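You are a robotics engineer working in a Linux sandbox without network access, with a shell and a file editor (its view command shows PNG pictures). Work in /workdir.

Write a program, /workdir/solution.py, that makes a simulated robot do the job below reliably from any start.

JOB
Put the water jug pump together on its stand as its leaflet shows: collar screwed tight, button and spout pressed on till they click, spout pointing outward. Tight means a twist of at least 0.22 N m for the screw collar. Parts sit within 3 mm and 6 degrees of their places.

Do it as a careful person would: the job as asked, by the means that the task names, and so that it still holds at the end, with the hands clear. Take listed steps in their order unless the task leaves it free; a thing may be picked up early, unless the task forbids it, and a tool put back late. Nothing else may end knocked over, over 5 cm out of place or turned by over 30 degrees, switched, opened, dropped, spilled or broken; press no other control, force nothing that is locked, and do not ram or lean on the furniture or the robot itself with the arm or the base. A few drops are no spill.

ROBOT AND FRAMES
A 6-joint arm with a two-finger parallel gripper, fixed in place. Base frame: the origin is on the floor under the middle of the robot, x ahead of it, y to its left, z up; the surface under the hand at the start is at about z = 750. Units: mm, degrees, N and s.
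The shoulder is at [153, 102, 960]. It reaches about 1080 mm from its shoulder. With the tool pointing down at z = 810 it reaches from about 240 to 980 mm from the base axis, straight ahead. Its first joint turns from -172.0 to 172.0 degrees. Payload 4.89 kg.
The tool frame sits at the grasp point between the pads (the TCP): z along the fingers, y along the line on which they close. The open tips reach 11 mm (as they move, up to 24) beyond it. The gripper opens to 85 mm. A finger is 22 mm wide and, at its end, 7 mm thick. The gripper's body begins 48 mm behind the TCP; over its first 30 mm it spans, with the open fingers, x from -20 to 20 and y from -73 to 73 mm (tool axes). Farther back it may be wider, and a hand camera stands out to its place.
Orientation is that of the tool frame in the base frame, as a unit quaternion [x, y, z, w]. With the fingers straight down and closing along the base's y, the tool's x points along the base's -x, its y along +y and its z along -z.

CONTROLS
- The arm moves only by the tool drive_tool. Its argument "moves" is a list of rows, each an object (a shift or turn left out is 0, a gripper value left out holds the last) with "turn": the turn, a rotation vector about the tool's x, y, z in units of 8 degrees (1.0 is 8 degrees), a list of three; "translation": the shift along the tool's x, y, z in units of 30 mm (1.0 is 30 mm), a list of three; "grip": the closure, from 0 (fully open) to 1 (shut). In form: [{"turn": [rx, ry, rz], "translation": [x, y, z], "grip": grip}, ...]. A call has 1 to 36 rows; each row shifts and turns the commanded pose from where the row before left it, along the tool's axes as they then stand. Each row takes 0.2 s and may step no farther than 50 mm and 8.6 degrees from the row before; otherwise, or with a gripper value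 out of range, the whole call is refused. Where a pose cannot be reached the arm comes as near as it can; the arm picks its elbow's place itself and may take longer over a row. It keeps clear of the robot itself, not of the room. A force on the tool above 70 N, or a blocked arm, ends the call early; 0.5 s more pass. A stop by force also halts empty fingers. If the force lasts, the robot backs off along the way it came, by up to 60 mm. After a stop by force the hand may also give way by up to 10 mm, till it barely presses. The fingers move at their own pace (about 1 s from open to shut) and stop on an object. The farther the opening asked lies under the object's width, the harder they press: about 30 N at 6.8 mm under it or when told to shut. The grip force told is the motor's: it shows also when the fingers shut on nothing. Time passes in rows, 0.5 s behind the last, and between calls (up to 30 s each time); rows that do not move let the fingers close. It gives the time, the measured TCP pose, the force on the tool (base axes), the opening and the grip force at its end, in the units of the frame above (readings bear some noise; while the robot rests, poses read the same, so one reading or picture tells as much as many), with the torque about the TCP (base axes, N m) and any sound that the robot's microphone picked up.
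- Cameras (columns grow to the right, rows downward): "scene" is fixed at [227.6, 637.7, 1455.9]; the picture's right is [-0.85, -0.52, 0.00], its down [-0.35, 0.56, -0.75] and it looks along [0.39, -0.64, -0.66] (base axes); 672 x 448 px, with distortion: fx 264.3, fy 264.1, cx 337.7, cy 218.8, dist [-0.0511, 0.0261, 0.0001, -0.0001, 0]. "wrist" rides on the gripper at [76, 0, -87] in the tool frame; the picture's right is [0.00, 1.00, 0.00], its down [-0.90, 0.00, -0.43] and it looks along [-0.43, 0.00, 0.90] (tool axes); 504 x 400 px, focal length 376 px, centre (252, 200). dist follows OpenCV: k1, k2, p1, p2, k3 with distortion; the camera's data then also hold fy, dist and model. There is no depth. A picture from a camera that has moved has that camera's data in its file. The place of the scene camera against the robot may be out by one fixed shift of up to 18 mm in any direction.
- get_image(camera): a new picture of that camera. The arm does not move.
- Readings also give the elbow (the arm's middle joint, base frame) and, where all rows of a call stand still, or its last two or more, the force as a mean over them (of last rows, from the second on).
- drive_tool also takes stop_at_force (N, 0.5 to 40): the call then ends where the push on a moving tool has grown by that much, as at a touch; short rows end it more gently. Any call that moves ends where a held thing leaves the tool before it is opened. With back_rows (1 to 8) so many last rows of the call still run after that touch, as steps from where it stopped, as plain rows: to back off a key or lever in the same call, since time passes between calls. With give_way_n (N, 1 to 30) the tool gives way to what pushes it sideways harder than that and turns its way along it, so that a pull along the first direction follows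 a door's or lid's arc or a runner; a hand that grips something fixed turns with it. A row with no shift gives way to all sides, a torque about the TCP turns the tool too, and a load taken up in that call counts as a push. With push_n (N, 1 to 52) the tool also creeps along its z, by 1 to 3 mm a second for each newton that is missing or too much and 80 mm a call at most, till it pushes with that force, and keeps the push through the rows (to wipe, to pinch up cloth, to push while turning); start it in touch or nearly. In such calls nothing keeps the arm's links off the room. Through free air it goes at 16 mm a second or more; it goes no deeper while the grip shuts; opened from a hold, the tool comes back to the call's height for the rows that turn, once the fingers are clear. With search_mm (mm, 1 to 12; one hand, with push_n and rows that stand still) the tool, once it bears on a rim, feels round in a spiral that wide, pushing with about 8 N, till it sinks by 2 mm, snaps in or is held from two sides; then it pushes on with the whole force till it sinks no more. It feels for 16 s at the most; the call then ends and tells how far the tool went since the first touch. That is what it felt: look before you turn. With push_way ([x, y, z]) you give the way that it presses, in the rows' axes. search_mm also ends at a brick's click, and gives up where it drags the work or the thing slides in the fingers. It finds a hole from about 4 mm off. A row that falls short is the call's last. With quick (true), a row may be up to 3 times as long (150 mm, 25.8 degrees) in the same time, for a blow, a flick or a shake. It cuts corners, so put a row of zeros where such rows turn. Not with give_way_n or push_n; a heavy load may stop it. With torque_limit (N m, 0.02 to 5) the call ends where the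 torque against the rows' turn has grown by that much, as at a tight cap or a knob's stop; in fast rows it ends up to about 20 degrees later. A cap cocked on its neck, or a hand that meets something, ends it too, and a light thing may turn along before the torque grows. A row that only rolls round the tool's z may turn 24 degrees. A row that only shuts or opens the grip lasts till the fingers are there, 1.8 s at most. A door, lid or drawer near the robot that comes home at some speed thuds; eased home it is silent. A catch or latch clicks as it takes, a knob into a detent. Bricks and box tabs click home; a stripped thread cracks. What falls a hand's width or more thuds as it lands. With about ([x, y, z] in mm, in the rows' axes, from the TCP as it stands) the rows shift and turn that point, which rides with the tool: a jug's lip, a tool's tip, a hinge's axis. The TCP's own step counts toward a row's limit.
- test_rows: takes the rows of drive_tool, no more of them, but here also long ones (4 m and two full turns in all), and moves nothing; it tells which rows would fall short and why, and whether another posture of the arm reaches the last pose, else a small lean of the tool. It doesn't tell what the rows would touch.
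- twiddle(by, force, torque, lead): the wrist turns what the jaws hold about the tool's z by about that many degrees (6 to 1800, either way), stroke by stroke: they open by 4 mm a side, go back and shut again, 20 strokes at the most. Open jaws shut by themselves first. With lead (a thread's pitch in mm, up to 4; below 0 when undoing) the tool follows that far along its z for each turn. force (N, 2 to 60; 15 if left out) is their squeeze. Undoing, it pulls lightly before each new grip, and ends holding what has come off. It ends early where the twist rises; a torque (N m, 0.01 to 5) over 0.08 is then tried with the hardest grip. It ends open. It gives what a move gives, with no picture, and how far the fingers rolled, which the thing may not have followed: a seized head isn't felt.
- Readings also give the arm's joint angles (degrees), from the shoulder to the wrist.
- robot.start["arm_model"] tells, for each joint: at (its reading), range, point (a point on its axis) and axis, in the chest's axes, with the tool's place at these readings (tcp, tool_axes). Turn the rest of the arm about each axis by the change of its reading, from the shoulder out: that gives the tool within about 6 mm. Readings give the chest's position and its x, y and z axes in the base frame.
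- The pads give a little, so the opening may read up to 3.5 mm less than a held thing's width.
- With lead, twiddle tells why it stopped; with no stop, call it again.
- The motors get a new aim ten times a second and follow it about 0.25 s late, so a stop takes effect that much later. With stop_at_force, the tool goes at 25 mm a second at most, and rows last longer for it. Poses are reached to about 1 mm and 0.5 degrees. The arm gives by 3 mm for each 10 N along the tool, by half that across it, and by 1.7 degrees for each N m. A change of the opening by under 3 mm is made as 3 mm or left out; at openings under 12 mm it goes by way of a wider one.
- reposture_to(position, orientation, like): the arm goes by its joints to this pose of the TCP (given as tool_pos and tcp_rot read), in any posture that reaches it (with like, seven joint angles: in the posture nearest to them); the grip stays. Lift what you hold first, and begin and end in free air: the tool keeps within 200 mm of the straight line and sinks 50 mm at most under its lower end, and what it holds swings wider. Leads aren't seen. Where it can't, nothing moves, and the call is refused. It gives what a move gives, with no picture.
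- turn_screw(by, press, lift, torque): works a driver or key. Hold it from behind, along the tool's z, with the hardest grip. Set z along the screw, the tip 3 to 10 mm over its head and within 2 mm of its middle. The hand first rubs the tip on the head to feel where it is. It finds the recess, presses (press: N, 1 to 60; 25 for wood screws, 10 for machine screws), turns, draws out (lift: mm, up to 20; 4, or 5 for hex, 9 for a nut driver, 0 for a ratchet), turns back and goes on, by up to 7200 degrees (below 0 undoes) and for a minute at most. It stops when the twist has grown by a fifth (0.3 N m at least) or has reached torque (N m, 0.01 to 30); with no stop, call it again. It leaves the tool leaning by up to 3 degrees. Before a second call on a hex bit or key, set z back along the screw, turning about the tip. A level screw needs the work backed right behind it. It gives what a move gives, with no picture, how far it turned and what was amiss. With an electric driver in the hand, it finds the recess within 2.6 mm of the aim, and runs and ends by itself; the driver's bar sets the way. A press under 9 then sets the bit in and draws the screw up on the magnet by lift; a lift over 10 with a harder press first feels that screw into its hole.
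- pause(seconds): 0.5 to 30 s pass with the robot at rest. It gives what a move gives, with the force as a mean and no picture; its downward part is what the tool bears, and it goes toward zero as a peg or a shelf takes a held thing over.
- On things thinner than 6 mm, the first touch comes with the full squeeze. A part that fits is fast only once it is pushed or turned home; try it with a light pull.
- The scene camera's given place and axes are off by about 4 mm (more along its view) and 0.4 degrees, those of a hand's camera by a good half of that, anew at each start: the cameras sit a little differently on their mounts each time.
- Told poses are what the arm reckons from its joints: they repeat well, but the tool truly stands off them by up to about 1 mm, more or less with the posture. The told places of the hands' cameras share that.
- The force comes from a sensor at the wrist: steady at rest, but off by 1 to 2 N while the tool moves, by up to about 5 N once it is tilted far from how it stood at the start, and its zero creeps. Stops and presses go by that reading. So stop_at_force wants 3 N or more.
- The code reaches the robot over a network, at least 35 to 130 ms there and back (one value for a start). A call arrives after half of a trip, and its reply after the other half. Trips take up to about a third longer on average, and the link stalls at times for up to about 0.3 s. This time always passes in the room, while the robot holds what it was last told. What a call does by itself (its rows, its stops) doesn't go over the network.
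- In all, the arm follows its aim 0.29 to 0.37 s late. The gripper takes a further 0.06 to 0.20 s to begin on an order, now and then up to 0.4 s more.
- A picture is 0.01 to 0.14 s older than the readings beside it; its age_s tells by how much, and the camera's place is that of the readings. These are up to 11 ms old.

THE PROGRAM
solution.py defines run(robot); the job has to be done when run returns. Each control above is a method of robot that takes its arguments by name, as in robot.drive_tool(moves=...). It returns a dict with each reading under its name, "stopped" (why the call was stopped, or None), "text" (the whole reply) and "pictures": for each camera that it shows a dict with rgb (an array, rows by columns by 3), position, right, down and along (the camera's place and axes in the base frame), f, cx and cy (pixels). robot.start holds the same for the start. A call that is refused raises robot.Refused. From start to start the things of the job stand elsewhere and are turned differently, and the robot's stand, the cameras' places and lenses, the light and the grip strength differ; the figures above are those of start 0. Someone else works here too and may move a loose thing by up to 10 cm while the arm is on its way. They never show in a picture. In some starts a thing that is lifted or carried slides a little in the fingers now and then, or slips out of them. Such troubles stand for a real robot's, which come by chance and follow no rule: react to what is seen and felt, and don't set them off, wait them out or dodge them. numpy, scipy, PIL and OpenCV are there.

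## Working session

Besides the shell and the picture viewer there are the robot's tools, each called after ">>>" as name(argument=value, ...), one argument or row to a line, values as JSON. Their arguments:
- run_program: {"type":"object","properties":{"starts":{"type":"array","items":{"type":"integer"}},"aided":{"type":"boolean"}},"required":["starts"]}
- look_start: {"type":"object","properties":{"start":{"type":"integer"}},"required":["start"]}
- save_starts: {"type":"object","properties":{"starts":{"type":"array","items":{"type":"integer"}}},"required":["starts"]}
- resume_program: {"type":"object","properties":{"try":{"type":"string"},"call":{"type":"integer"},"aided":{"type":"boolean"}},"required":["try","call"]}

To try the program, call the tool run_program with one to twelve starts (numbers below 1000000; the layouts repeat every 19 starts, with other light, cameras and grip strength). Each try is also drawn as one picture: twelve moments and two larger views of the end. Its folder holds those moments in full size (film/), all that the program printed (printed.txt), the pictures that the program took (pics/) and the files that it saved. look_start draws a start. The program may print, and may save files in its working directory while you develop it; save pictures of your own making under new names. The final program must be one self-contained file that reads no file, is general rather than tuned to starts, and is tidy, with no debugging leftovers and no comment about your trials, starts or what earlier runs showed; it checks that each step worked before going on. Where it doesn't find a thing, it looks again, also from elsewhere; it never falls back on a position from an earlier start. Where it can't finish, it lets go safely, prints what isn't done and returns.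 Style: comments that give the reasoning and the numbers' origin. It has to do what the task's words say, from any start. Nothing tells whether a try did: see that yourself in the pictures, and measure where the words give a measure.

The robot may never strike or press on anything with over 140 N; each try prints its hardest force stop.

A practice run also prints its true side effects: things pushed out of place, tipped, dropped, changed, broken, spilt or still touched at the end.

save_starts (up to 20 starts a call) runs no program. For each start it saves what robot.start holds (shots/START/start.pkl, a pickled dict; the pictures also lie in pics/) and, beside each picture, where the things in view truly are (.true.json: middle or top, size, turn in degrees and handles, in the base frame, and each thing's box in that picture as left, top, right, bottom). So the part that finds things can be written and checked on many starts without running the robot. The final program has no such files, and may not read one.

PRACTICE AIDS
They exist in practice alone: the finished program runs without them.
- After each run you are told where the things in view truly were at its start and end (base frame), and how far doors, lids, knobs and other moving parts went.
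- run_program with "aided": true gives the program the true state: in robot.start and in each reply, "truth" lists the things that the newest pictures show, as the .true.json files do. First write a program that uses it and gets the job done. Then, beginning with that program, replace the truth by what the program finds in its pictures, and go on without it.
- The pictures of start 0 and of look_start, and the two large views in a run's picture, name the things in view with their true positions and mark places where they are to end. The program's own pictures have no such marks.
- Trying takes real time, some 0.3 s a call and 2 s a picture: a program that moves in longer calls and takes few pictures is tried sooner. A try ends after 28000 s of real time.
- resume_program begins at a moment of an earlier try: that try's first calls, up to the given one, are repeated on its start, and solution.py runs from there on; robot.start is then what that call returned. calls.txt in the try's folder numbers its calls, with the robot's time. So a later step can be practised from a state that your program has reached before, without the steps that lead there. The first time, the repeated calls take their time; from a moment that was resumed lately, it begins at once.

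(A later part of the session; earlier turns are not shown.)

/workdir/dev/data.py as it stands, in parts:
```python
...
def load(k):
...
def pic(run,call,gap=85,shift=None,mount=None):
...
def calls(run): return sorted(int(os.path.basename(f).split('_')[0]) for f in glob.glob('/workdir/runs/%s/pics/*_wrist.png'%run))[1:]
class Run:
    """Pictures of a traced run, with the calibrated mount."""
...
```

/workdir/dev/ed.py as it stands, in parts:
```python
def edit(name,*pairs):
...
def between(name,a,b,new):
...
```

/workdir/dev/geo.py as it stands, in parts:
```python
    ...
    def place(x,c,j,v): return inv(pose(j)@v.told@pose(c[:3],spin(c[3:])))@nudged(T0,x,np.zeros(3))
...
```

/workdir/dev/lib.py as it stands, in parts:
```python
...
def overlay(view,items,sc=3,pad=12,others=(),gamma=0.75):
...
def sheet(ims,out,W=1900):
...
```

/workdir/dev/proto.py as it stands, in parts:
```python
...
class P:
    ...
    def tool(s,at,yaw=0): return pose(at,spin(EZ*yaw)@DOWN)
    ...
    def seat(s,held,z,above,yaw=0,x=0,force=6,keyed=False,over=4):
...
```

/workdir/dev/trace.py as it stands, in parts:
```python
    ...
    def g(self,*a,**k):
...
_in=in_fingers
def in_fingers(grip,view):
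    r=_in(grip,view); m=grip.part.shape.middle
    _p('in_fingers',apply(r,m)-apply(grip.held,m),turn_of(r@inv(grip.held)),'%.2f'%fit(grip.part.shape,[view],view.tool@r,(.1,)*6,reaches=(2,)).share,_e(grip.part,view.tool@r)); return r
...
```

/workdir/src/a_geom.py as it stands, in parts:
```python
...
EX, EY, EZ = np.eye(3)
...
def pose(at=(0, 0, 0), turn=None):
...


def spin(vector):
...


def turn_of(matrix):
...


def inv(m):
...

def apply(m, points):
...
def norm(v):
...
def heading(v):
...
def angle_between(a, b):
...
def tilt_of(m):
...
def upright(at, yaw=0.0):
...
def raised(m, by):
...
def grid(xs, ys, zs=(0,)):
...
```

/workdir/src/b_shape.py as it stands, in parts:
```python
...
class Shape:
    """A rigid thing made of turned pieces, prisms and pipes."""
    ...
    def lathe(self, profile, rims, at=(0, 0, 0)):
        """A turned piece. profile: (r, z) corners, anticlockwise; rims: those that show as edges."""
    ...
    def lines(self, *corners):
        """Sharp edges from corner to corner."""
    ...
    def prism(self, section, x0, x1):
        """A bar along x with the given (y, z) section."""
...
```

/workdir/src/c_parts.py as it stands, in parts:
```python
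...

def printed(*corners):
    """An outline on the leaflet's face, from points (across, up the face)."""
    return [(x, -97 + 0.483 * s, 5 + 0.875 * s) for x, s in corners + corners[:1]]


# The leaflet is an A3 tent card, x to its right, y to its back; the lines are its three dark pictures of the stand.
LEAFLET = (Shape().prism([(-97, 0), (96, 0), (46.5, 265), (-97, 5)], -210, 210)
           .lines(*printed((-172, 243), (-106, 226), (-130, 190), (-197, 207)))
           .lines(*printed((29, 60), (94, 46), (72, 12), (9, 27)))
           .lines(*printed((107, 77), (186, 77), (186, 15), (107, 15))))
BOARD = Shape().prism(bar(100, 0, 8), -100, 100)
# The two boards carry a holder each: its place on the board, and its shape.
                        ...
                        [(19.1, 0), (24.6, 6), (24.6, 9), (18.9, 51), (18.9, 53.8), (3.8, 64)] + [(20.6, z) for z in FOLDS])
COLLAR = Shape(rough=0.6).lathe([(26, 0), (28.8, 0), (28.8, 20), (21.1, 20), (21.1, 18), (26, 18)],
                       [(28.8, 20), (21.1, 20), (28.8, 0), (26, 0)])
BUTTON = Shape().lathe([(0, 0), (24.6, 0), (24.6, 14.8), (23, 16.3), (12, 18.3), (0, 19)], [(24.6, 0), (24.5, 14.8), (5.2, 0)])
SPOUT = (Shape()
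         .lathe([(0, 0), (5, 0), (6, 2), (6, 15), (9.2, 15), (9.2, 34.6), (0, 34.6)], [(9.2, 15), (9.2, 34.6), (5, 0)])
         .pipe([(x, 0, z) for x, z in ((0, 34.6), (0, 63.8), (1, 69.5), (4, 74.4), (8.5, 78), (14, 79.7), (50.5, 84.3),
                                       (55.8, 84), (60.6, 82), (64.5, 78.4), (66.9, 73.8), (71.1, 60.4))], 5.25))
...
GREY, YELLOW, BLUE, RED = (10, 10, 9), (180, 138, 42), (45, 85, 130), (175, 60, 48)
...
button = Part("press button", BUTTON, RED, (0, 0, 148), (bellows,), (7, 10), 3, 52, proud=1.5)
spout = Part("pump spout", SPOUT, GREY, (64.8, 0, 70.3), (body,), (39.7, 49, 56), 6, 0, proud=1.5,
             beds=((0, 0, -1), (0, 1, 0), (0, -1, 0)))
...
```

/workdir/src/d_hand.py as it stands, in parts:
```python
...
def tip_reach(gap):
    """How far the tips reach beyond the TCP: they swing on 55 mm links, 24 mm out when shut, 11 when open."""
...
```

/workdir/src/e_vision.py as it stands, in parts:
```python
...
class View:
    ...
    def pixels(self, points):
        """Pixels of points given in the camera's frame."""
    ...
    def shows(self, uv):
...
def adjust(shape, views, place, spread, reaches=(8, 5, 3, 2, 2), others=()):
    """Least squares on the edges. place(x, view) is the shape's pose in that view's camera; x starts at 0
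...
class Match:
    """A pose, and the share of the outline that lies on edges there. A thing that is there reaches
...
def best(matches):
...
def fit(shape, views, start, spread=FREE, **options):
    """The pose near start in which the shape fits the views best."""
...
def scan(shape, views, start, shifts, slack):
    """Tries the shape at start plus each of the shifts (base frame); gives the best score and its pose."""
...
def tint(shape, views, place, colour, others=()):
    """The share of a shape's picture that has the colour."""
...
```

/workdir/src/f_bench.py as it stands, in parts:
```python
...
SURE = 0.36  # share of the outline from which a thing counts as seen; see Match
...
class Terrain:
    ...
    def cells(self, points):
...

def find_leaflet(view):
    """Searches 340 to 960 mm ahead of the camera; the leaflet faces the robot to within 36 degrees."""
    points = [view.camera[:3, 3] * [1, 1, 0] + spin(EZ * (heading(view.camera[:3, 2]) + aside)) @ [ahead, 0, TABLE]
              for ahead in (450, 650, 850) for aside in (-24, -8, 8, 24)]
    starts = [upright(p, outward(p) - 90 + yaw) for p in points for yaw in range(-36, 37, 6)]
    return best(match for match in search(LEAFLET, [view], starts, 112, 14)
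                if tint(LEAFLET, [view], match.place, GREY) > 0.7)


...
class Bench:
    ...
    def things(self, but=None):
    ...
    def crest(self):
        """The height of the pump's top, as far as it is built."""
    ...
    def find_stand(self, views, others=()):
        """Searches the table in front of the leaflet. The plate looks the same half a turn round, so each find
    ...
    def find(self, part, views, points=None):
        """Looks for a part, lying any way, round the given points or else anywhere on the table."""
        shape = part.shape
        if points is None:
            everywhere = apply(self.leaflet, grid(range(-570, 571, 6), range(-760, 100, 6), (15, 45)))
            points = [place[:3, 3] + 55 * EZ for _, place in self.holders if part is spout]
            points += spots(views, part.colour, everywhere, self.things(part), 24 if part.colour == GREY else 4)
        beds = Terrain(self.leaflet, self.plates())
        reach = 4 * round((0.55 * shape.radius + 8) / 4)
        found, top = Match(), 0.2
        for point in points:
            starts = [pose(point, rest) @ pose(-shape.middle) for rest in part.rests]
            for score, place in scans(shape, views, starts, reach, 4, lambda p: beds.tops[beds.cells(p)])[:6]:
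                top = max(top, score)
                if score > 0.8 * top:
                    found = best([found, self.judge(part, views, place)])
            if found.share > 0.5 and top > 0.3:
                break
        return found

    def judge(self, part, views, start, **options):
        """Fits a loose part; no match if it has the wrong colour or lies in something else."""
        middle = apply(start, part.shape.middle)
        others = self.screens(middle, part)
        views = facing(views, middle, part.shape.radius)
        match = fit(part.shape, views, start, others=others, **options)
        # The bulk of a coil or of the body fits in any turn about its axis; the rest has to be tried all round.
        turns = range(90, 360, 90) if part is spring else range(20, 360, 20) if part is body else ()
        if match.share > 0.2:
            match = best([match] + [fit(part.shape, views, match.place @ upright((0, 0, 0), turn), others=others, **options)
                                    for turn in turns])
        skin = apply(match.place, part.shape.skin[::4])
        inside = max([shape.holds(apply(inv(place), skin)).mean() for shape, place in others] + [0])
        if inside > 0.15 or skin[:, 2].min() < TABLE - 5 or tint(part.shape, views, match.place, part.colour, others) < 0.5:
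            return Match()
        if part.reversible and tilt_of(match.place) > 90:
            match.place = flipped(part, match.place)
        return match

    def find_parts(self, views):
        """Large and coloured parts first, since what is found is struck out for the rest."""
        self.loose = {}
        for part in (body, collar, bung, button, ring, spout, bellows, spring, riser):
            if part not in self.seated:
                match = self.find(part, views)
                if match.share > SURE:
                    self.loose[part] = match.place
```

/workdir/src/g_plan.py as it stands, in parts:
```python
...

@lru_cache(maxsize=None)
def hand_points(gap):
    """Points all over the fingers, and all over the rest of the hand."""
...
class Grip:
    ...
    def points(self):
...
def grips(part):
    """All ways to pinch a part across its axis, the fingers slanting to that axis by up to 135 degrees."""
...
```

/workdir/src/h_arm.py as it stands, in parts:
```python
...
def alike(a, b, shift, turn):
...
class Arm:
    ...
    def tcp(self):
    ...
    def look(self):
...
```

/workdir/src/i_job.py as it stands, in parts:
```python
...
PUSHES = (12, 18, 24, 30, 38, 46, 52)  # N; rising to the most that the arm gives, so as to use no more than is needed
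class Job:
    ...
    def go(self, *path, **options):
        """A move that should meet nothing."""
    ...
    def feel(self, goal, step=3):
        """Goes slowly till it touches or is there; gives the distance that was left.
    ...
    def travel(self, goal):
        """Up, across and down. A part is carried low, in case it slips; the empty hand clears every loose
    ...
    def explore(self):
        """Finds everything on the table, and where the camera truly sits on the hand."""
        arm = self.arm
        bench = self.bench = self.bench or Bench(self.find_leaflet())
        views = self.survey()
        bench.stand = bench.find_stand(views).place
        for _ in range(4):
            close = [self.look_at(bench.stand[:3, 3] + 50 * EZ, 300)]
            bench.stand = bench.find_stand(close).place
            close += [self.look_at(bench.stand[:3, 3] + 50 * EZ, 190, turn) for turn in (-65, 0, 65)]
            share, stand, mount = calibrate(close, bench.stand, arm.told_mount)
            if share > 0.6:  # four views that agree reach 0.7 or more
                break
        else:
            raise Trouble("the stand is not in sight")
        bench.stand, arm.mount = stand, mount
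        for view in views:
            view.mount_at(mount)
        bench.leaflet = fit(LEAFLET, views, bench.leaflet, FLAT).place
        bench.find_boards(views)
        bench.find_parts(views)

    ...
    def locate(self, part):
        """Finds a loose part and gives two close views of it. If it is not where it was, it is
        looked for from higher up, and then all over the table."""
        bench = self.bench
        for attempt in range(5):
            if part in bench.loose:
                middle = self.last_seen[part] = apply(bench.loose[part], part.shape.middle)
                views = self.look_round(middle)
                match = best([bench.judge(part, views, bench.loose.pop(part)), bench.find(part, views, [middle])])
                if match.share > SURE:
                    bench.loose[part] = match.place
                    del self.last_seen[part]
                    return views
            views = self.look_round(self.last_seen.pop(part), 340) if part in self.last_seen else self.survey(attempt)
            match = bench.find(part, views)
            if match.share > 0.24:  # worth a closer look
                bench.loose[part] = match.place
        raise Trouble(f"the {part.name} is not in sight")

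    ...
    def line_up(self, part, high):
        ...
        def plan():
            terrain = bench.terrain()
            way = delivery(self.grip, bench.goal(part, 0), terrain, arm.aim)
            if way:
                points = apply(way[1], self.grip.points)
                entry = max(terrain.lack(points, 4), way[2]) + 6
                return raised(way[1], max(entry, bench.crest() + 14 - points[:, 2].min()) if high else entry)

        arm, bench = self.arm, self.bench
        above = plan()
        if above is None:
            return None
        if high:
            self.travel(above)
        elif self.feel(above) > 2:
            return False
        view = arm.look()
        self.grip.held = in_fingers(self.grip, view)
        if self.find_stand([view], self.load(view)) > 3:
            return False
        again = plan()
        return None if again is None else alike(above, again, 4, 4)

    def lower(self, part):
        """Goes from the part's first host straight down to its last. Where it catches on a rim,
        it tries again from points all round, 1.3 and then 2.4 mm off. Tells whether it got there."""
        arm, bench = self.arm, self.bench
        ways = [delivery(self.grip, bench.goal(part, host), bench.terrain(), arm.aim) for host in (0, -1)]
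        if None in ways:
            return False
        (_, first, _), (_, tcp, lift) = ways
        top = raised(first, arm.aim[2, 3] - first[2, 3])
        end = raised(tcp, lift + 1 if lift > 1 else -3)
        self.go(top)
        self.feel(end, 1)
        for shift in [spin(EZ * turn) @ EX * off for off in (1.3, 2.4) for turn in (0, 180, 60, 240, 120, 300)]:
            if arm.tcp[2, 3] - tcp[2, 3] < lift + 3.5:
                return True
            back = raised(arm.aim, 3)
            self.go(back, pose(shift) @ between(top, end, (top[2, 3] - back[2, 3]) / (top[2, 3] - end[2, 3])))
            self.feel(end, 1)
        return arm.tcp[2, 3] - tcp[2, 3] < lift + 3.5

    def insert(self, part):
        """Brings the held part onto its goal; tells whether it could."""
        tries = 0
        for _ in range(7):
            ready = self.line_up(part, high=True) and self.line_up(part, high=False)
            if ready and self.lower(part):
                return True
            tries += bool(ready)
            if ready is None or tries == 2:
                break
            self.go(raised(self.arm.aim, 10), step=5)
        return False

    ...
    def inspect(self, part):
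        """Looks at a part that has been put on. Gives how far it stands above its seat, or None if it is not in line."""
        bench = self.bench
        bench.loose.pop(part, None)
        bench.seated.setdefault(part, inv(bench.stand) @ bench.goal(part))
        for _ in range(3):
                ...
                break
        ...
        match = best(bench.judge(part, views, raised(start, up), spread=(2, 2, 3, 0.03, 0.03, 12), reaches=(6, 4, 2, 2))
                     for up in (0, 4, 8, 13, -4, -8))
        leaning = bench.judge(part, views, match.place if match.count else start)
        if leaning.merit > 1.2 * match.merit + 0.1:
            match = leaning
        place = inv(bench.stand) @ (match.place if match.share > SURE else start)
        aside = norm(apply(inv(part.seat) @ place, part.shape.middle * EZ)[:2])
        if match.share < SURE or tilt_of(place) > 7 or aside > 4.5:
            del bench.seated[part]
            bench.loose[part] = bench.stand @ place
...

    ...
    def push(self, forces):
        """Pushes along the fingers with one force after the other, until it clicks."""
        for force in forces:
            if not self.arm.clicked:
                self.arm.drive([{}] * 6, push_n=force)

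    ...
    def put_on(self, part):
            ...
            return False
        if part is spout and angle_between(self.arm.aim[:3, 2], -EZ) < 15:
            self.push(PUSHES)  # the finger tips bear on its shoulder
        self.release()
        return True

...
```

View /workdir/pics/a.png

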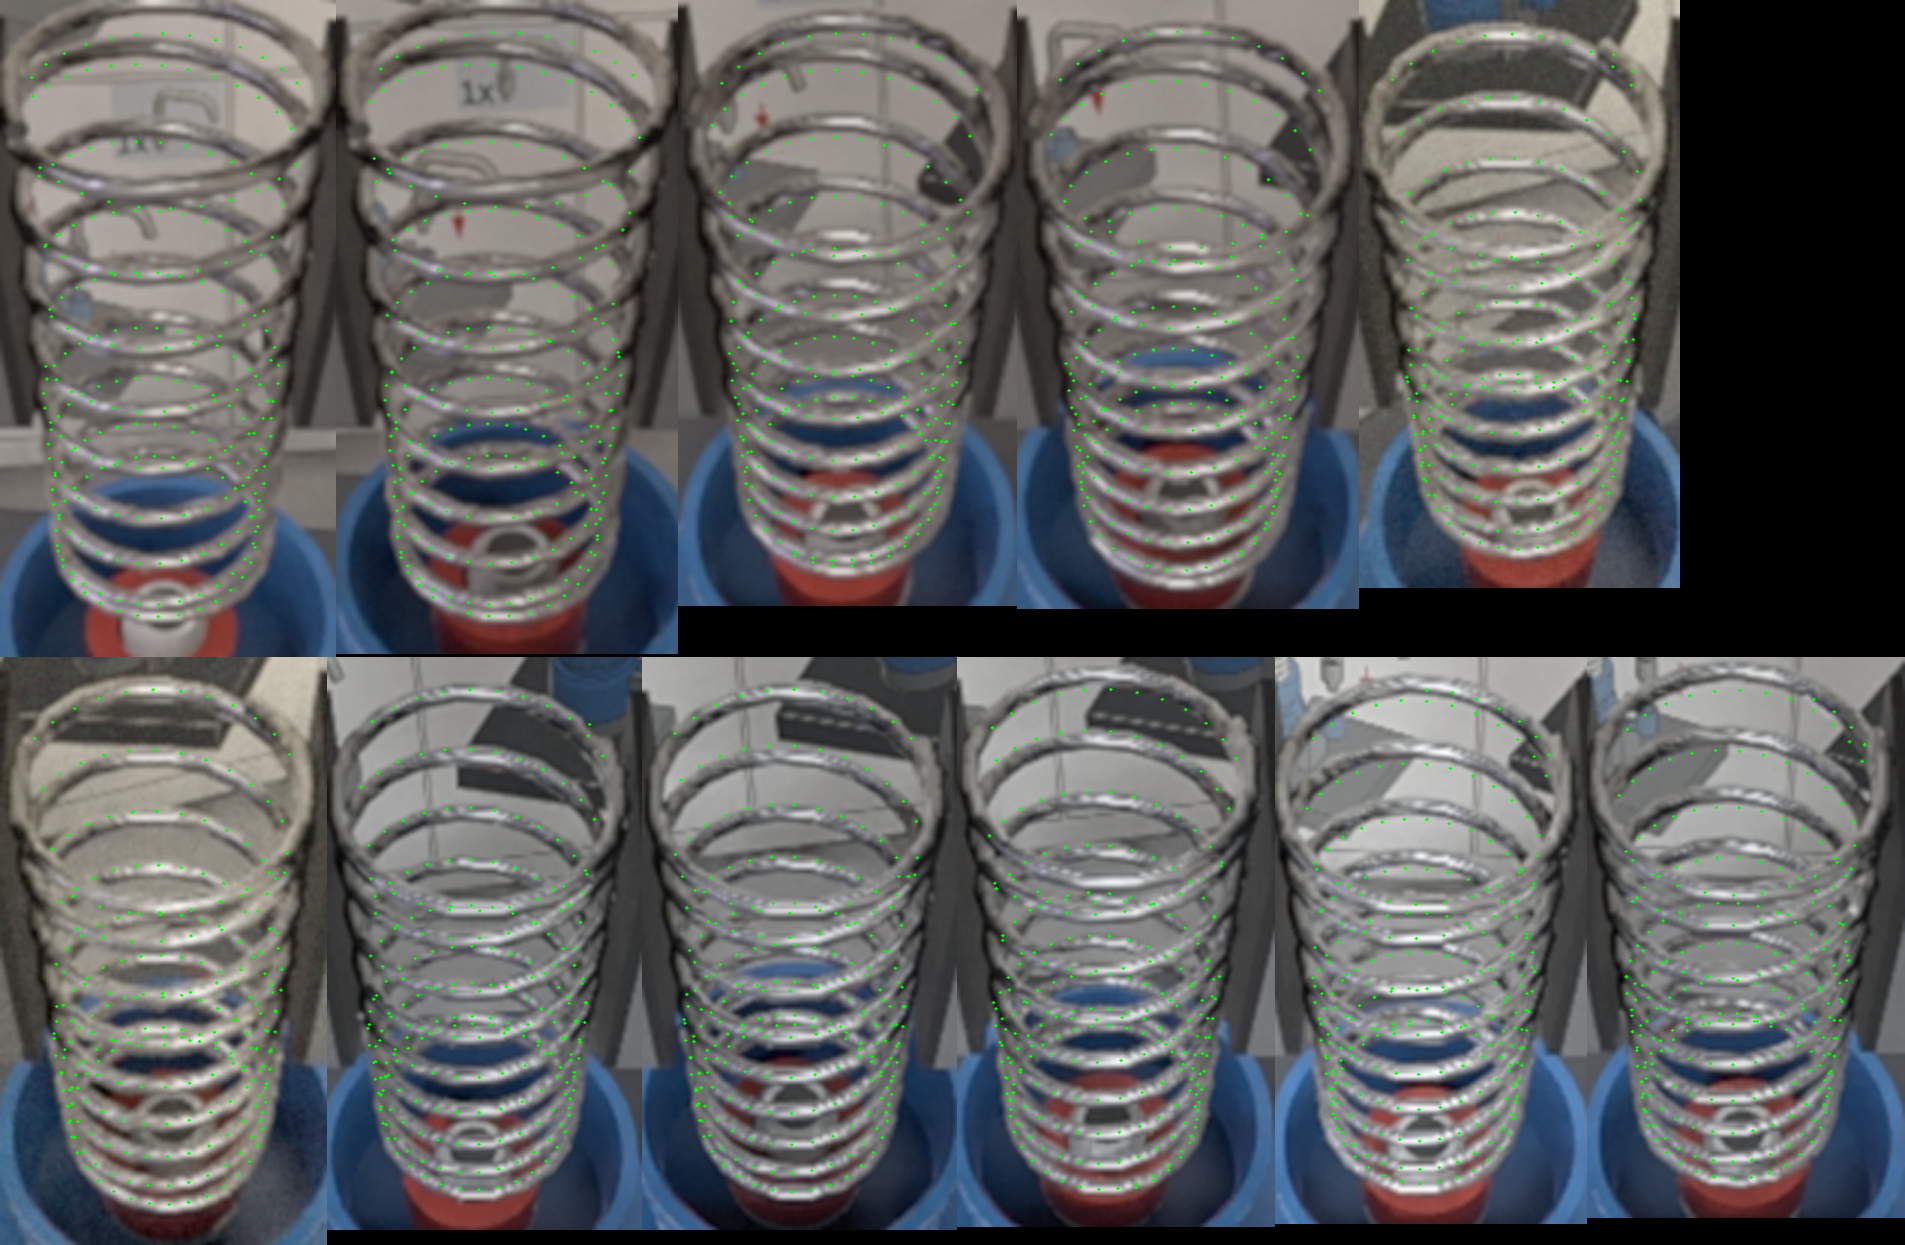

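```bash
cd /workdir; cat > /tmp/s2.py <<'EOF'
exec(open('/workdir/dev/data.py').read())
R={k:Run(r) for k,r in ((14,'028_start14'),(0,'029_start0'),(1,'029_start1'))}
ims=[]
for part,L in ((bung,((0,21),(1,20),(14,24))),(riser,((0,35),(1,34),(14,38))),(ring,((0,42),(1,41),(14,45))),(spring,((0,49),(1,61),(14,52),(14,69),(14,103))),(bellows,((0,56),(1,70),(14,110))),(collar,((0,63),(0,64),(14,121),(14,122))),(button,((0,74),(0,75)))):
  gg=grips(part)[0]
  for k,n in L:
    out=''
    for mask in (1,0):
        v=R[k](n,gg.width)
        if not mask: v.clear[2:-2,2:-2]=1
        M=[fit(part.shape,[v],v.tool@gg.held@upright((0,0,0),ph),(2,2,2,4,4,10),reaches=(6,4,2,2)) for ph in (range(0,360,20) if part is spring else (0,))]
        m=best(M); h=inv(v.tool)@m.place
        out+='   %.2f %s %s'%(m.share,(apply(h,part.shape.middle)-apply(gg.held,part.shape.middle)).round(1),np.degrees(h[:2,2]).round(1))
    print(part.name,k,n,out)
    if (k,n)==L[0] or part is collar: ims.append(overlay(v,[(part.shape,m.place)],sc=2.5))
sheet(ims,'pics/a.png',2000)
EOF
OMP_NUM_THREADS=1 python3 /tmp/s2.py
```

```text
neck bung 0 21    0.77 [ 0.5 -0.1 -0.9] [0.  0.5]   0.74 [ 0.5 -0.1 -0.9] [0.  0.5]
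neck bung 1 20    0.84 [ 0.2 -0.1 -0.2] [-0.2 -0.3]   0.80 [ 0.3 -0.1 -0.3] [-0.3 -0.3]
neck bung 14 24    0.86 [-0.1  0.1  0.7] [ 0.4 -0.3]   0.82 [-0.   0.   0.6] [ 0.3 -0.3]
riser tube 0 35    0.55 [ 1.2 -0.   0.3] [-3.9 -0.7]   0.38 [ 1.3 -0.  -0. ] [-3.8 -0.7]
riser tube 1 34    0.55 [ 1.1 -0.1  0.3] [-3.9 -0.5]   0.38 [ 1.6 -0.1 -0.6] [-3.6 -0.6]
riser tube 14 38    0.83 [ 0.2  0.1 -0.7] [-0.3 -0.2]   0.57 [ 0.3  0.2 -1. ] [-0.3  0.2]
valve ring 0 42    0.67 [ 1.3 -0.1 -0.7] [-0.5  0.1]   0.56 [ 1.2 -0.1 -0.6] [-0.6  0.5]
valve ring 1 41    0.75 [ 0.9 -0.1 -0.8] [-0.6 -0.2]   0.61 [ 0.1 -0.1  0.1] [ 0.3 -1.1]
valve ring 14 45    0.80 [ 0.1 -0.   0.3] [-0.1  0.1]   0.65 [-0.1  0.1  0.5] [-0.1 -0.2]
pump spring 0 49    0.48 [ 1.5  0.2 -1.4] [ 0.5 -0.1]   0.42 [ 1.4  0.3 -1.3] [0.5 0.1]
pump spring 1 61    0.54 [-0.7  0.2  0.6] [-1.3 -0.7]   0.50 [-0.9  0.   2.4] [-1.2 -0.4]
pump spring 14 52    0.52 [ 0.1  0.3 -1.4] [0.4 0.3]   0.48 [-3.5 -0.   4.5] [-1.5  0.7]
pump spring 14 69    0.56 [-1.8 -0.   3.2] [-0.9  0.8]   0.52 [-2.3  0.1  1. ] [-1.   0.3]
pump spring 14 103    0.57 [ 0.9  0.4 -0.6] [0.9 0.3]   0.53 [-2.1  0.2  1.3] [-1.3 -0.4]
pump bellows 0 56    0.63 [ 0.3 -0.1 -0.9] [-0.4 -0.1]   0.57 [ 0.2 -0.1 -0.7] [-0.5 -0. ]
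pump bellows 1 70    0.68 [ 0.4 -0.2  0.5] [-0.9 -0.3]   0.61 [ 0.3 -0.2  0.6] [-0.9 -0.4]
pump bellows 14 110    0.71 [-0.  -0.   0.6] [-0.8 -0. ]   0.65 [-0.1 -0.   0.7] [-0.9  0.1]
screw collar 0 63    0.66 [ 0.7 -0.1 -0.9] [-0.2 -0.2]   0.61 [ 0.7 -0.1 -0.9] [-0.1 -0.1]
screw collar 0 64    0.65 [ 0.5  0.1 -0.8] [ 0.4 -0.9]   0.61 [ 0.5  0.1 -0.8] [ 0.6 -1. ]
screw collar 14 121    0.73 [ 0.7  0.  -1. ] [-1.3 -0.1]   0.70 [ 0.6 -0.  -0.8] [-1.2 -0.3]
screw collar 14 122    0.70 [ 0.6  0.  -0.9] [-1.  -0.3]   0.67 [ 0.6 -0.1 -0.8] [-0.9 -0.4]
press button 0 74    0.73 [ 0.7 -0.1 -0.5] [0.1 0.2]   0.64 [ 0.8 -0.1 -0.5] [0.  0.6]
press button 0 75    0.72 [ 0.8 -0.1 -0.6] [-0.1 -0.3]   0.64 [ 0.8 -0.1 -0.4] [-0.2 -0. ]
```

View /workdir/pics/a.png

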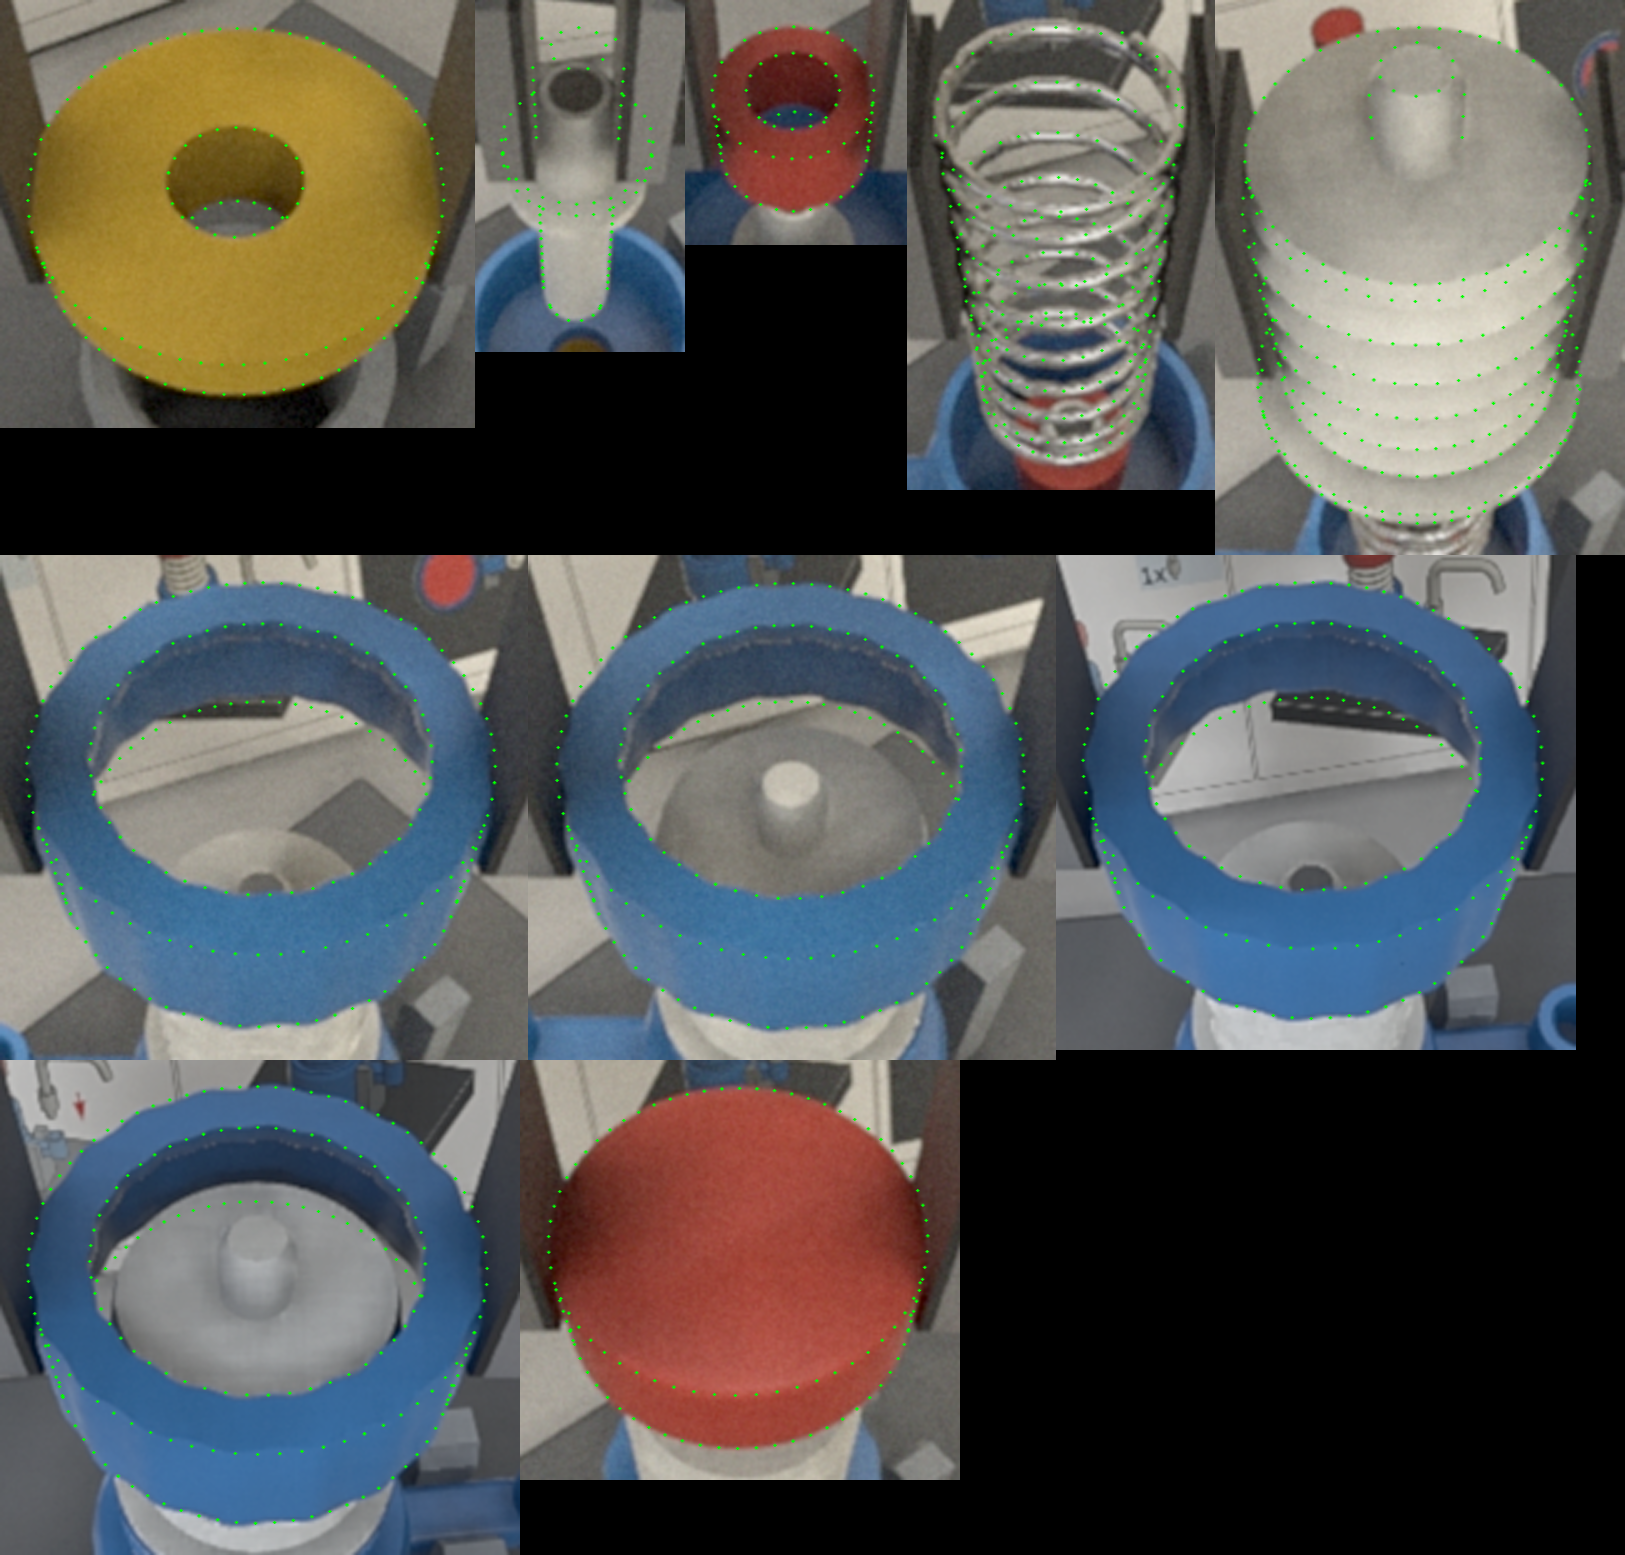

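```bash
cd /workdir; cat > /tmp/s2.py <<'EOF'
exec(open('/workdir/dev/data.py').read())
R=Run('029_start0'); ims=[]
V=[R(n) for n in (79,80)]+[R(81,30)]
m=fit(SPOUT,V,upright((685.5,-309.8,761.6),-85)); print(m.place[:3,3],m.place[:3,2],m.share)
ims+=[overlay(v,[(SPOUT,m.place)],sc=3) for v in V]
for n in (82,83):
    v=R(n,10.4)
    G=[g for g in grips(spout) if g.cost<0.1]
    M=[fit(SPOUT,[v],v.tool@g.held,(.1,.1,.1,.1,.1,.1),reaches=(2,)) for g in G]; i=np.argmax([m.merit for m in M]); g=G[i]
    m=fit(SPOUT,[v],v.tool@g.held,(2,2,2,4,4,8),reaches=(6,4,2,2)); h=inv(v.tool)@m.place
    print(len(G),M[i].share,m.share,m.count,(h-g.held)[:3,3],turn_of(h@inv(g.held)),g.held[:3,0])
    ims.append(overlay(v,[(SPOUT,m.place),(SPOUT,v.tool@g.held)],sc=2.5,pad=40))
sheet(ims,'pics/a.png',2000)
EOF
OMP_NUM_THREADS=1 python3 /tmp/s2.py
```

```text
[ 685.51 -309.65  762.41] [ 0.   -0.04  1.  ] 0.6575978981905065
2 0.26381564388611367 0.4992120005051106 28 [-0.08  0.12 -0.71] [-0.21  1.6  -0.34] [-1.  0.  0.]
2 0.2340421913963457 0.371010173837185 28 [-0.24  0.06 -0.38] [-0.12  1.23 -0.12] [-1.  0.  0.]
```

View /workdir/pics/a.png

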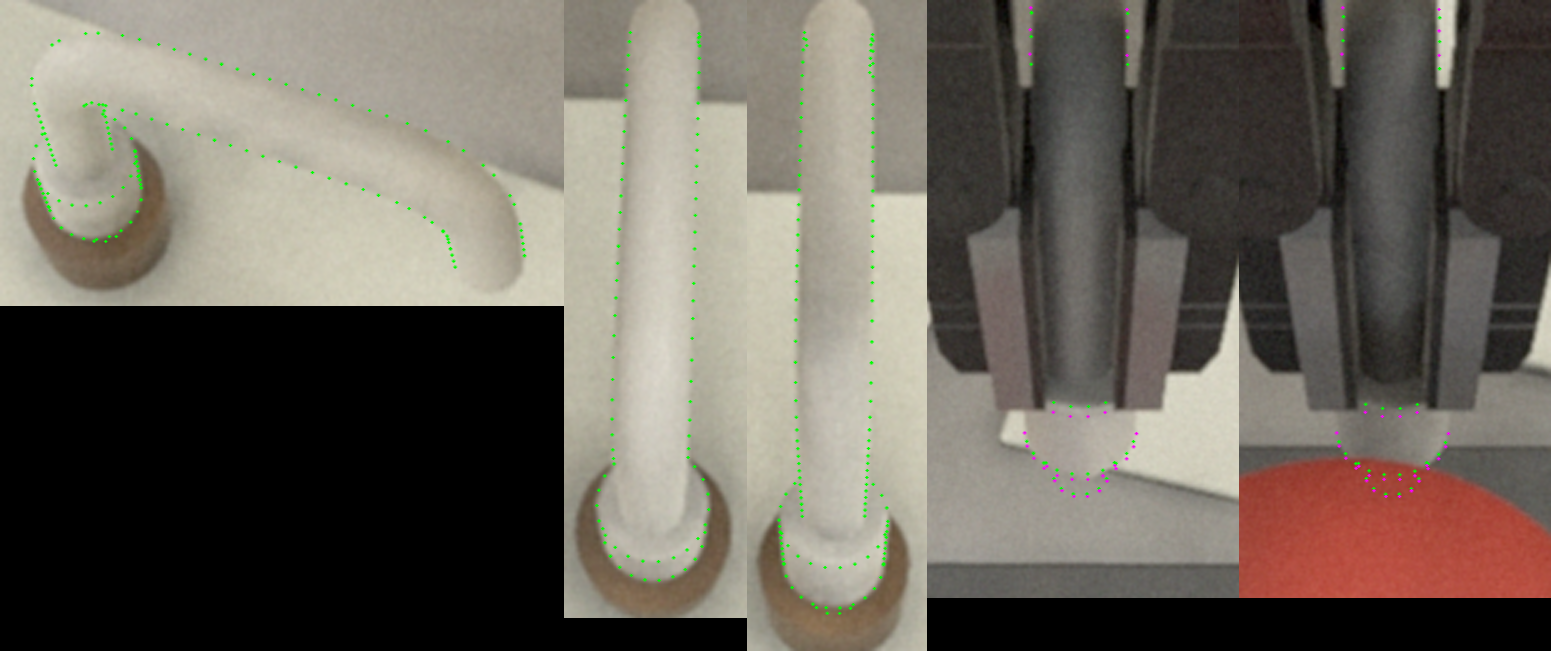

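```bash
cd /workdir; cat > /tmp/e.py <<'EOF'
exec(open('/workdir/dev/ed.py').read())
between('c_parts.py','def printed','BOARD =','''def printed(*corners):
    """A closed outline on the leaflet's face, from points (across, up the face)."""
    return np.array([(x, -97 + 0.483 * s, 5 + 0.875 * s) for x, s in corners + corners[:1]])


# The leaflet is an A3 tent card, x to its right, y to its back. It bears three dark pictures of the stand.
PRINTS = [printed((-172, 243), (-106, 226), (-130, 190), (-197, 207)), printed((29, 60), (94, 46), (72, 12), (9, 27)),
          printed((107, 77), (186, 77), (186, 15), (107, 15))]
LEAFLET = (Shape().prism([(-97, 0), (96, 0), (46.5, 265), (-97, 5)], -210, 210)
           .lines(*PRINTS[0]).lines(*PRINTS[1]).lines(*PRINTS[2]))
''')
edit('c_parts.py','''COLLAR = Shape(rough=0.6).lathe([(26, 0), (28.8, 0), (28.8, 20), (21.1, 20), (21.1, 18), (26, 18)],
                       [(28.8, 20), (21.1, 20), (28.8, 0), (26, 0)])''','''COLLAR = Shape(rough=0.6).lathe([(26.8, 0), (28.8, 0), (28.8, 20), (21.1, 20), (21.1, 18), (26.8, 18)],
                                [(28.8, 20), (21.1, 20), (28.8, 0), (26.8, 0)])''','(39.7, 49, 56), 6, 0','(39.7, 49, 56, 27), 6, 0')
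edit('f_bench.py','''        # The bulk of a coil or of the body fits in any turn about its axis; the rest has to be tried all round.
        turns = range(90, 360, 90) if part is spring else range(20, 360, 20) if part is body else ()
        if match.share > 0.2:
            match = best([match] + [fit(part.shape, views, match.place @ upright((0, 0, 0), turn), others=others, **options)
                                    for turn in turns])
''','','''                if tint(LEAFLET, [view], match.place, GREY) > 0.7)
''','''                if tint(LEAFLET, [view], match.place, GREY) > 0.7 and has_prints(view, match.place))
''','''def find_leaflet(view):''','''def has_prints(view, leaflet):
    """Whether the dark pictures show: along most of their borders it is far darker inside than outside."""
    rims = [(corners[1:].mean(0), np.r_[corners[1:], (corners[1:] + corners[:-1]) / 2]) for corners in PRINTS]
    inner, outer = (view.pixels(apply(inv(view.camera) @ leaflet,
                                      np.concatenate([middle + scale * (rim - middle) for middle, rim in rims])))
                    for scale in (0.75, 1.2))
    darker = view.image[view.cells(inner)].sum(1) < 0.65 * view.image[view.cells(outer)].sum(1)
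    darker = darker[view.shows(inner) & view.shows(outer)]
    return len(darker) >= 6 and darker.mean() > 0.6


def find_leaflet(view):''','''            if found.share > 0.5 and top > 0.3:
                break
        return found
''','''            if found.share > 0.5 and top > 0.3:
                break
        return self.turned(part, views, found)

    def turned(self, part, views, match):
        """The bulk of some parts fits in any turn about their axis, so these are tried all round."""
        step = {spring: 90, body: 18, spout: 24}.get(part, 360) if match.share > 0.15 else 360
        return best([match] + [self.judge(part, views, match.place @ upright((0, 0, 0), turn))
                               for turn in range(step, 360, step)])
''')
between('g_plan.py','def in_fingers','@lru_cache(maxsize=None)\ndef grips','''def in_fingers(grip, view, others):
    """The pose in the tool frame that the view shows a held part to have. The pads keep it in their middle plane,
    but it may have slid along them or swung between them. The view tells the distance of the coil, and of the little
    that shows of the spout, to 2 mm only, so these are taken to slide straight unless they are plainly elsewhere."""
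    shape, pinch = grip.part.shape, pose(EZ * (tip_reach(grip.width) - 6))
    vague = grip.part in (spring, spout)

    def fitted(start, across, swung):
        def nudged(x):
            return pinch @ pose(x[:3], spin(x[3:6])) @ inv(pinch) @ start @ upright((0, 0, 0), x[6])
        x, share, count = adjust(shape, [view], lambda x, _: inv(view.camera) @ view.tool @ nudged(x),
                                 (across, 0.2, 2, 0.5, swung, 0.5, 4), reaches=(6, 4, 2, 2), others=others)
        return Match(nudged(x), share, count)

    slides = grid(np.arange(-14, 15, 1.5), (0,), np.arange(-12, 28, 1.5)) @ view.tool[:3, :3].T
    swings = [pinch @ pose(turn=spin(EY * angle)) @ inv(pinch) for angle in range(-48, 49, 6)]
    finds = sorted((scan(shape, [view], view.tool @ swung @ grip.held, slides, 2) for swung in swings),
                   key=lambda find: -find[0])
    same = fitted(grip.held, *((0.03, 0.1) if vague else (2, 4)))
    other = best(fitted(inv(view.tool) @ place, 2, 4) for _, place in finds[:4])
    if other.share > SURE and other.count > 40 and other.merit > (1.4 if vague else 1.15) * same.merit:
        return other.place
    return same.place if same.share > 0.25 else grip.held


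''')
edit('i_job.py','''                    if match.share > SURE:
                        return match.place
''','''                    if match.share > SURE and has_prints(second, match.place):
                        return match.place
''','''        bench = self.bench = self.bench or Bench(self.find_leaflet())''','''        bench = self.bench = Bench(self.find_leaflet())''',
'''                match = best([bench.judge(part, views, bench.loose.pop(part)), bench.find(part, views, [middle])])
''','''                match = bench.turned(part, views, bench.judge(part, views, bench.loose.pop(part)))
                match = best([match, bench.find(part, views, [middle])])
''','''                return raised(way[1], max(entry, bench.crest() + 14 - points[:, 2].min()) if high else entry)

        arm, bench = self.arm, self.bench
        above = plan()
        if above is None:
            return None
        if high:
            self.travel(above)
        elif self.feel(above) > 2:
            return False
        view = arm.look()
        self.grip.held = in_fingers(self.grip, view)
        if self.find_stand([view], self.load(view)) > 3:
            return False
        again = plan()
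        return None if again is None else alike(above, again, 4, 4)
''','''                return way[1], max(entry, bench.crest() + 14 - points[:, 2].min()) if high else entry

        arm, bench = self.arm, self.bench
        before = plan()
        if before is None:
            return None
        if high:
            self.travel(raised(*before))
        elif self.feel(raised(*before)) > 2:
            return False
        view = arm.look()
        self.grip.held = in_fingers(self.grip, view, bench.things())
        if self.find_stand([view], self.load(view)) > 3:
            return False
        after = plan()
        return after and alike(before[0], after[0], 4, 4)
''')
between('i_job.py','        end = raised(tcp, lift + 1','    def insert','''        end = raised(tcp, lift + 1 if lift > 1 else -8)
        self.go(top)
        for shift in [(0, 0, 0)] + [spin(EZ * turn) @ EX * off for off in (1.3, 2.4) for turn in (0, 180, 60, 240, 120, 300)]:
            if any(shift):
                back = raised(arm.aim, 3)
                self.go(back, pose(shift) @ between(top, end, (top[2, 3] - back[2, 3]) / (top[2, 3] - end[2, 3])))
            self.feel(pose(shift) @ raised(end, 0) if any(shift) and part is spout else end, 1)
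            if arm.tcp[2, 3] - tcp[2, 3] < lift + 3.5:
                return lift > 1 or bool(arm.reply["stopped"])  # with nothing under it, it has missed
        return False

''')
edit('i_job.py',"self.feel(pose(shift) @ raised(end, 0) if any(shift) and part is spout else end, 1)","self.feel(end, 1)",
'''        leaning = bench.judge(part, views, match.place if match.count else start)
''','''        leaning = bench.turned(part, views, bench.judge(part, views, match.place if match.count else start))
''','''        if leaning.merit > 1.2 * match.merit + 0.1:
''','''        if leaning.merit > (1.2 if part.shape.round else 1.05) * match.merit + 0.1:
''','''        if match.share < SURE or tilt_of(place) > 7 or aside > 4.5:
''','''        askew = tilt_of(place) > 7 or part is body and abs(heading(place[:3, 0])) > 6
        if match.share < SURE or askew or aside > 4.5 or place[2, 3] < part.seat[2, 3] - 4.5:
''','for up in (0, 4, 8, 13, -4, -8))','for up in (0, 4, 8, 13, -4))',
'''        for force in forces:
            if not self.arm.clicked:
''','''        floor = self.arm.tcp[2, 3] - 30  # what gives way farther than that has nothing under it
        for force in forces:
            if not self.arm.clicked and self.arm.tcp[2, 3] > floor:
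''','''        if part is spout and angle_between(self.arm.aim[:3, 2], -EZ) < 15:
            self.push(PUSHES)  # the finger tips bear on its shoulder
''','''        if part is spout and self.grip.held[2, 2] < -0.96 and self.grip.held[2, 3] > tip_reach(0) + 30:
            self.push(PUSHES)  # held straight and above its shoulder, on which the finger tips then bear
''')
s=open('/workdir/dev/trace.py').read()
s=s.replace("def in_fingers(grip,view):\n    r=_in(grip,view);","def in_fingers(grip,view,others):\n    r=_in(grip,view,others);")
open('/workdir/dev/trace.py','w').write(s)
EOF
python3 /tmp/e.py; cat > /tmp/c.py <<'EOF'
exec(open('/workdir/dev/data.py').read())
for run,ns in (('029_start14',(1,2)),('028_start14',range(1,7)),('029_start0',(1,2,3)),('029_start1',(1,2))):
    C=calls(run); print(run,[(round(m.share,2),m.count and m.place[:2,3].round()) for m in (find_leaflet(pic(run,C[n-1])) for n in ns)])
for k in range(19):
    V,tr=load(k); print(k,tr['pump leaflet']['centre'][:2],[(round(m.share,2),m.count and int(norm(m.place[:2,3]-tr['pump leaflet']['centre'][:2]))) for m in map(find_leaflet,V[:5])])
EOF
OMP_NUM_THREADS=1 python3 /tmp/c.py; cat dev/t_find.py
```

```text
029_start14 [(0.0, 0), (0.0, 0)]
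028_start14 [(0.0, 0), (0.0, 0), (0.0, 0), (0.0, 0), (0.53, array([875.,  85.])), (0.54, array([882.,  83.]))]
029_start0 [(0.0, 0), (0.57, array([876., -62.])), (0.57, array([876., -62.]))]
029_start1 [(0.7, array([885.,  66.])), (0.55, array([891.,  69.]))]
0 [875.0, -60.0] [(0.64, 4), (0.0, 0), (0.0, 0), (0.0, 0), (0.0, 0)]
1 [893.0, 68.0] [(0.73, 3), (0.66, 5), (0.0, 0), (0.0, 0), (0.0, 0)]
2 [967.0, -185.0] [(0.0, 0), (0.0, 0), (0.0, 0), (0.63, 2), (0.0, 0)]
3 [857.0, 67.0] [(0.0, 0), (0.66, 0), (0.71, 3), (0.0, 0), (0.0, 0)]
4 [914.0, -219.0] [(0.68, 2), (0.0, 0), (0.0, 0), (0.72, 2), (0.0, 0)]
5 [915.0, 14.0] [(0.0, 0), (0.63, 4), (0.0, 0), (0.0, 0), (0.0, 0)]
6 [974.0, 66.0] [(0.0, 0), (0.69, 2), (0.67, 2), (0.0, 0), (0.0, 0)]
7 [845.0, 503.0] [(0.67, 4), (0.71, 3), (0.0, 0), (0.0, 0), (0.0, 0)]
8 [878.0, 3.0] [(0.87, 7), (0.75, 3), (0.0, 0), (0.0, 0), (0.0, 0)]
9 [1022.0, -44.0] [(0.0, 0), (0.0, 0), (0.0, 0), (0.54, 9), (0.0, 0)]
10 [704.0, 715.0] [(0.51, 7), (0.39, 7), (0.0, 0), (0.0, 0), (0.0, 0)]
11 [878.0, -22.0] [(0.84, 7), (0.73, 5), (0.0, 0), (0.0, 0), (0.0, 0)]
12 [870.0, -10.0] [(0.0, 0), (0.0, 0), (0.0, 0), (0.73, 1), (0.65, 1)]
13 [866.0, 104.0] [(0.0, 0), (0.6, 7), (0.0, 0), (0.0, 0), (0.0, 0)]
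14 [876.0, 87.0] [(0.0, 0), (0.69, 5), (0.73, 4), (0.0, 0), (0.0, 0)]
15 [923.0, 151.0] [(0.76, 3), (0.0, 0), (0.0, 0), (0.66, 1), (0.0, 0)]
16 [848.0, -69.0] [(0.0, 0), (0.0, 0), (0.0, 0), (0.76, 12), (0.0, 0)]
17 [965.0, -22.0] [(0.0, 0), (0.0, 0), (0.0, 0), (0.66, 1), (0.48, 2)]
18 [867.0, 73.0] [(0.0, 0), (0.0, 0), (0.0, 0), (0.41, 3), (0.0, 0)]
exec(open('/workdir/dev/data.py').read())
for k in eval(sys.argv[1]):
    V,tr=load(k); t0=time.time(); t=tr['pump leaflet']
    b=Bench(fit(LEAFLET,V[:15],upright((*t['centre'][:2],750),t['yaw']),FLAT).place)
    S=V[5:15]; m2=b.find_stand(V[15:16]); sh,b.stand,mount=calibrate(V[15:],m2.place,MOUNT)
    for v in V: v.mount_at(mount)
    t2=time.time(); b.find_boards(S); t3=time.time()
    out=[]
    for part in (body, collar, bung, button, ring, spout, bellows, spring, riser):
        m=b.find(part,S)
        if m.share>SURE: b.loose[part]=m.place
        out.append((err(part,m.place,tr[part.name]) if m.count and part.name in tr else part.name+' NONE')+' %.2f'%m.share)
    print(k,'%.2f'%sh,len(b.boards),' | '.join(out),'times %.0f %.0f'%(t3-t2,time.time()-t3),flush=True)
    pickle.dump((b.leaflet,b.stand,mount,[p for _,p in b.boards],[(int(s.bounds[1,2])>35,p) for s,p in b.holders],{p.name:T for p,T in b.loose.items()}),open('/workdir/cache/bench%d.pkl'%k,'wb'))
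```

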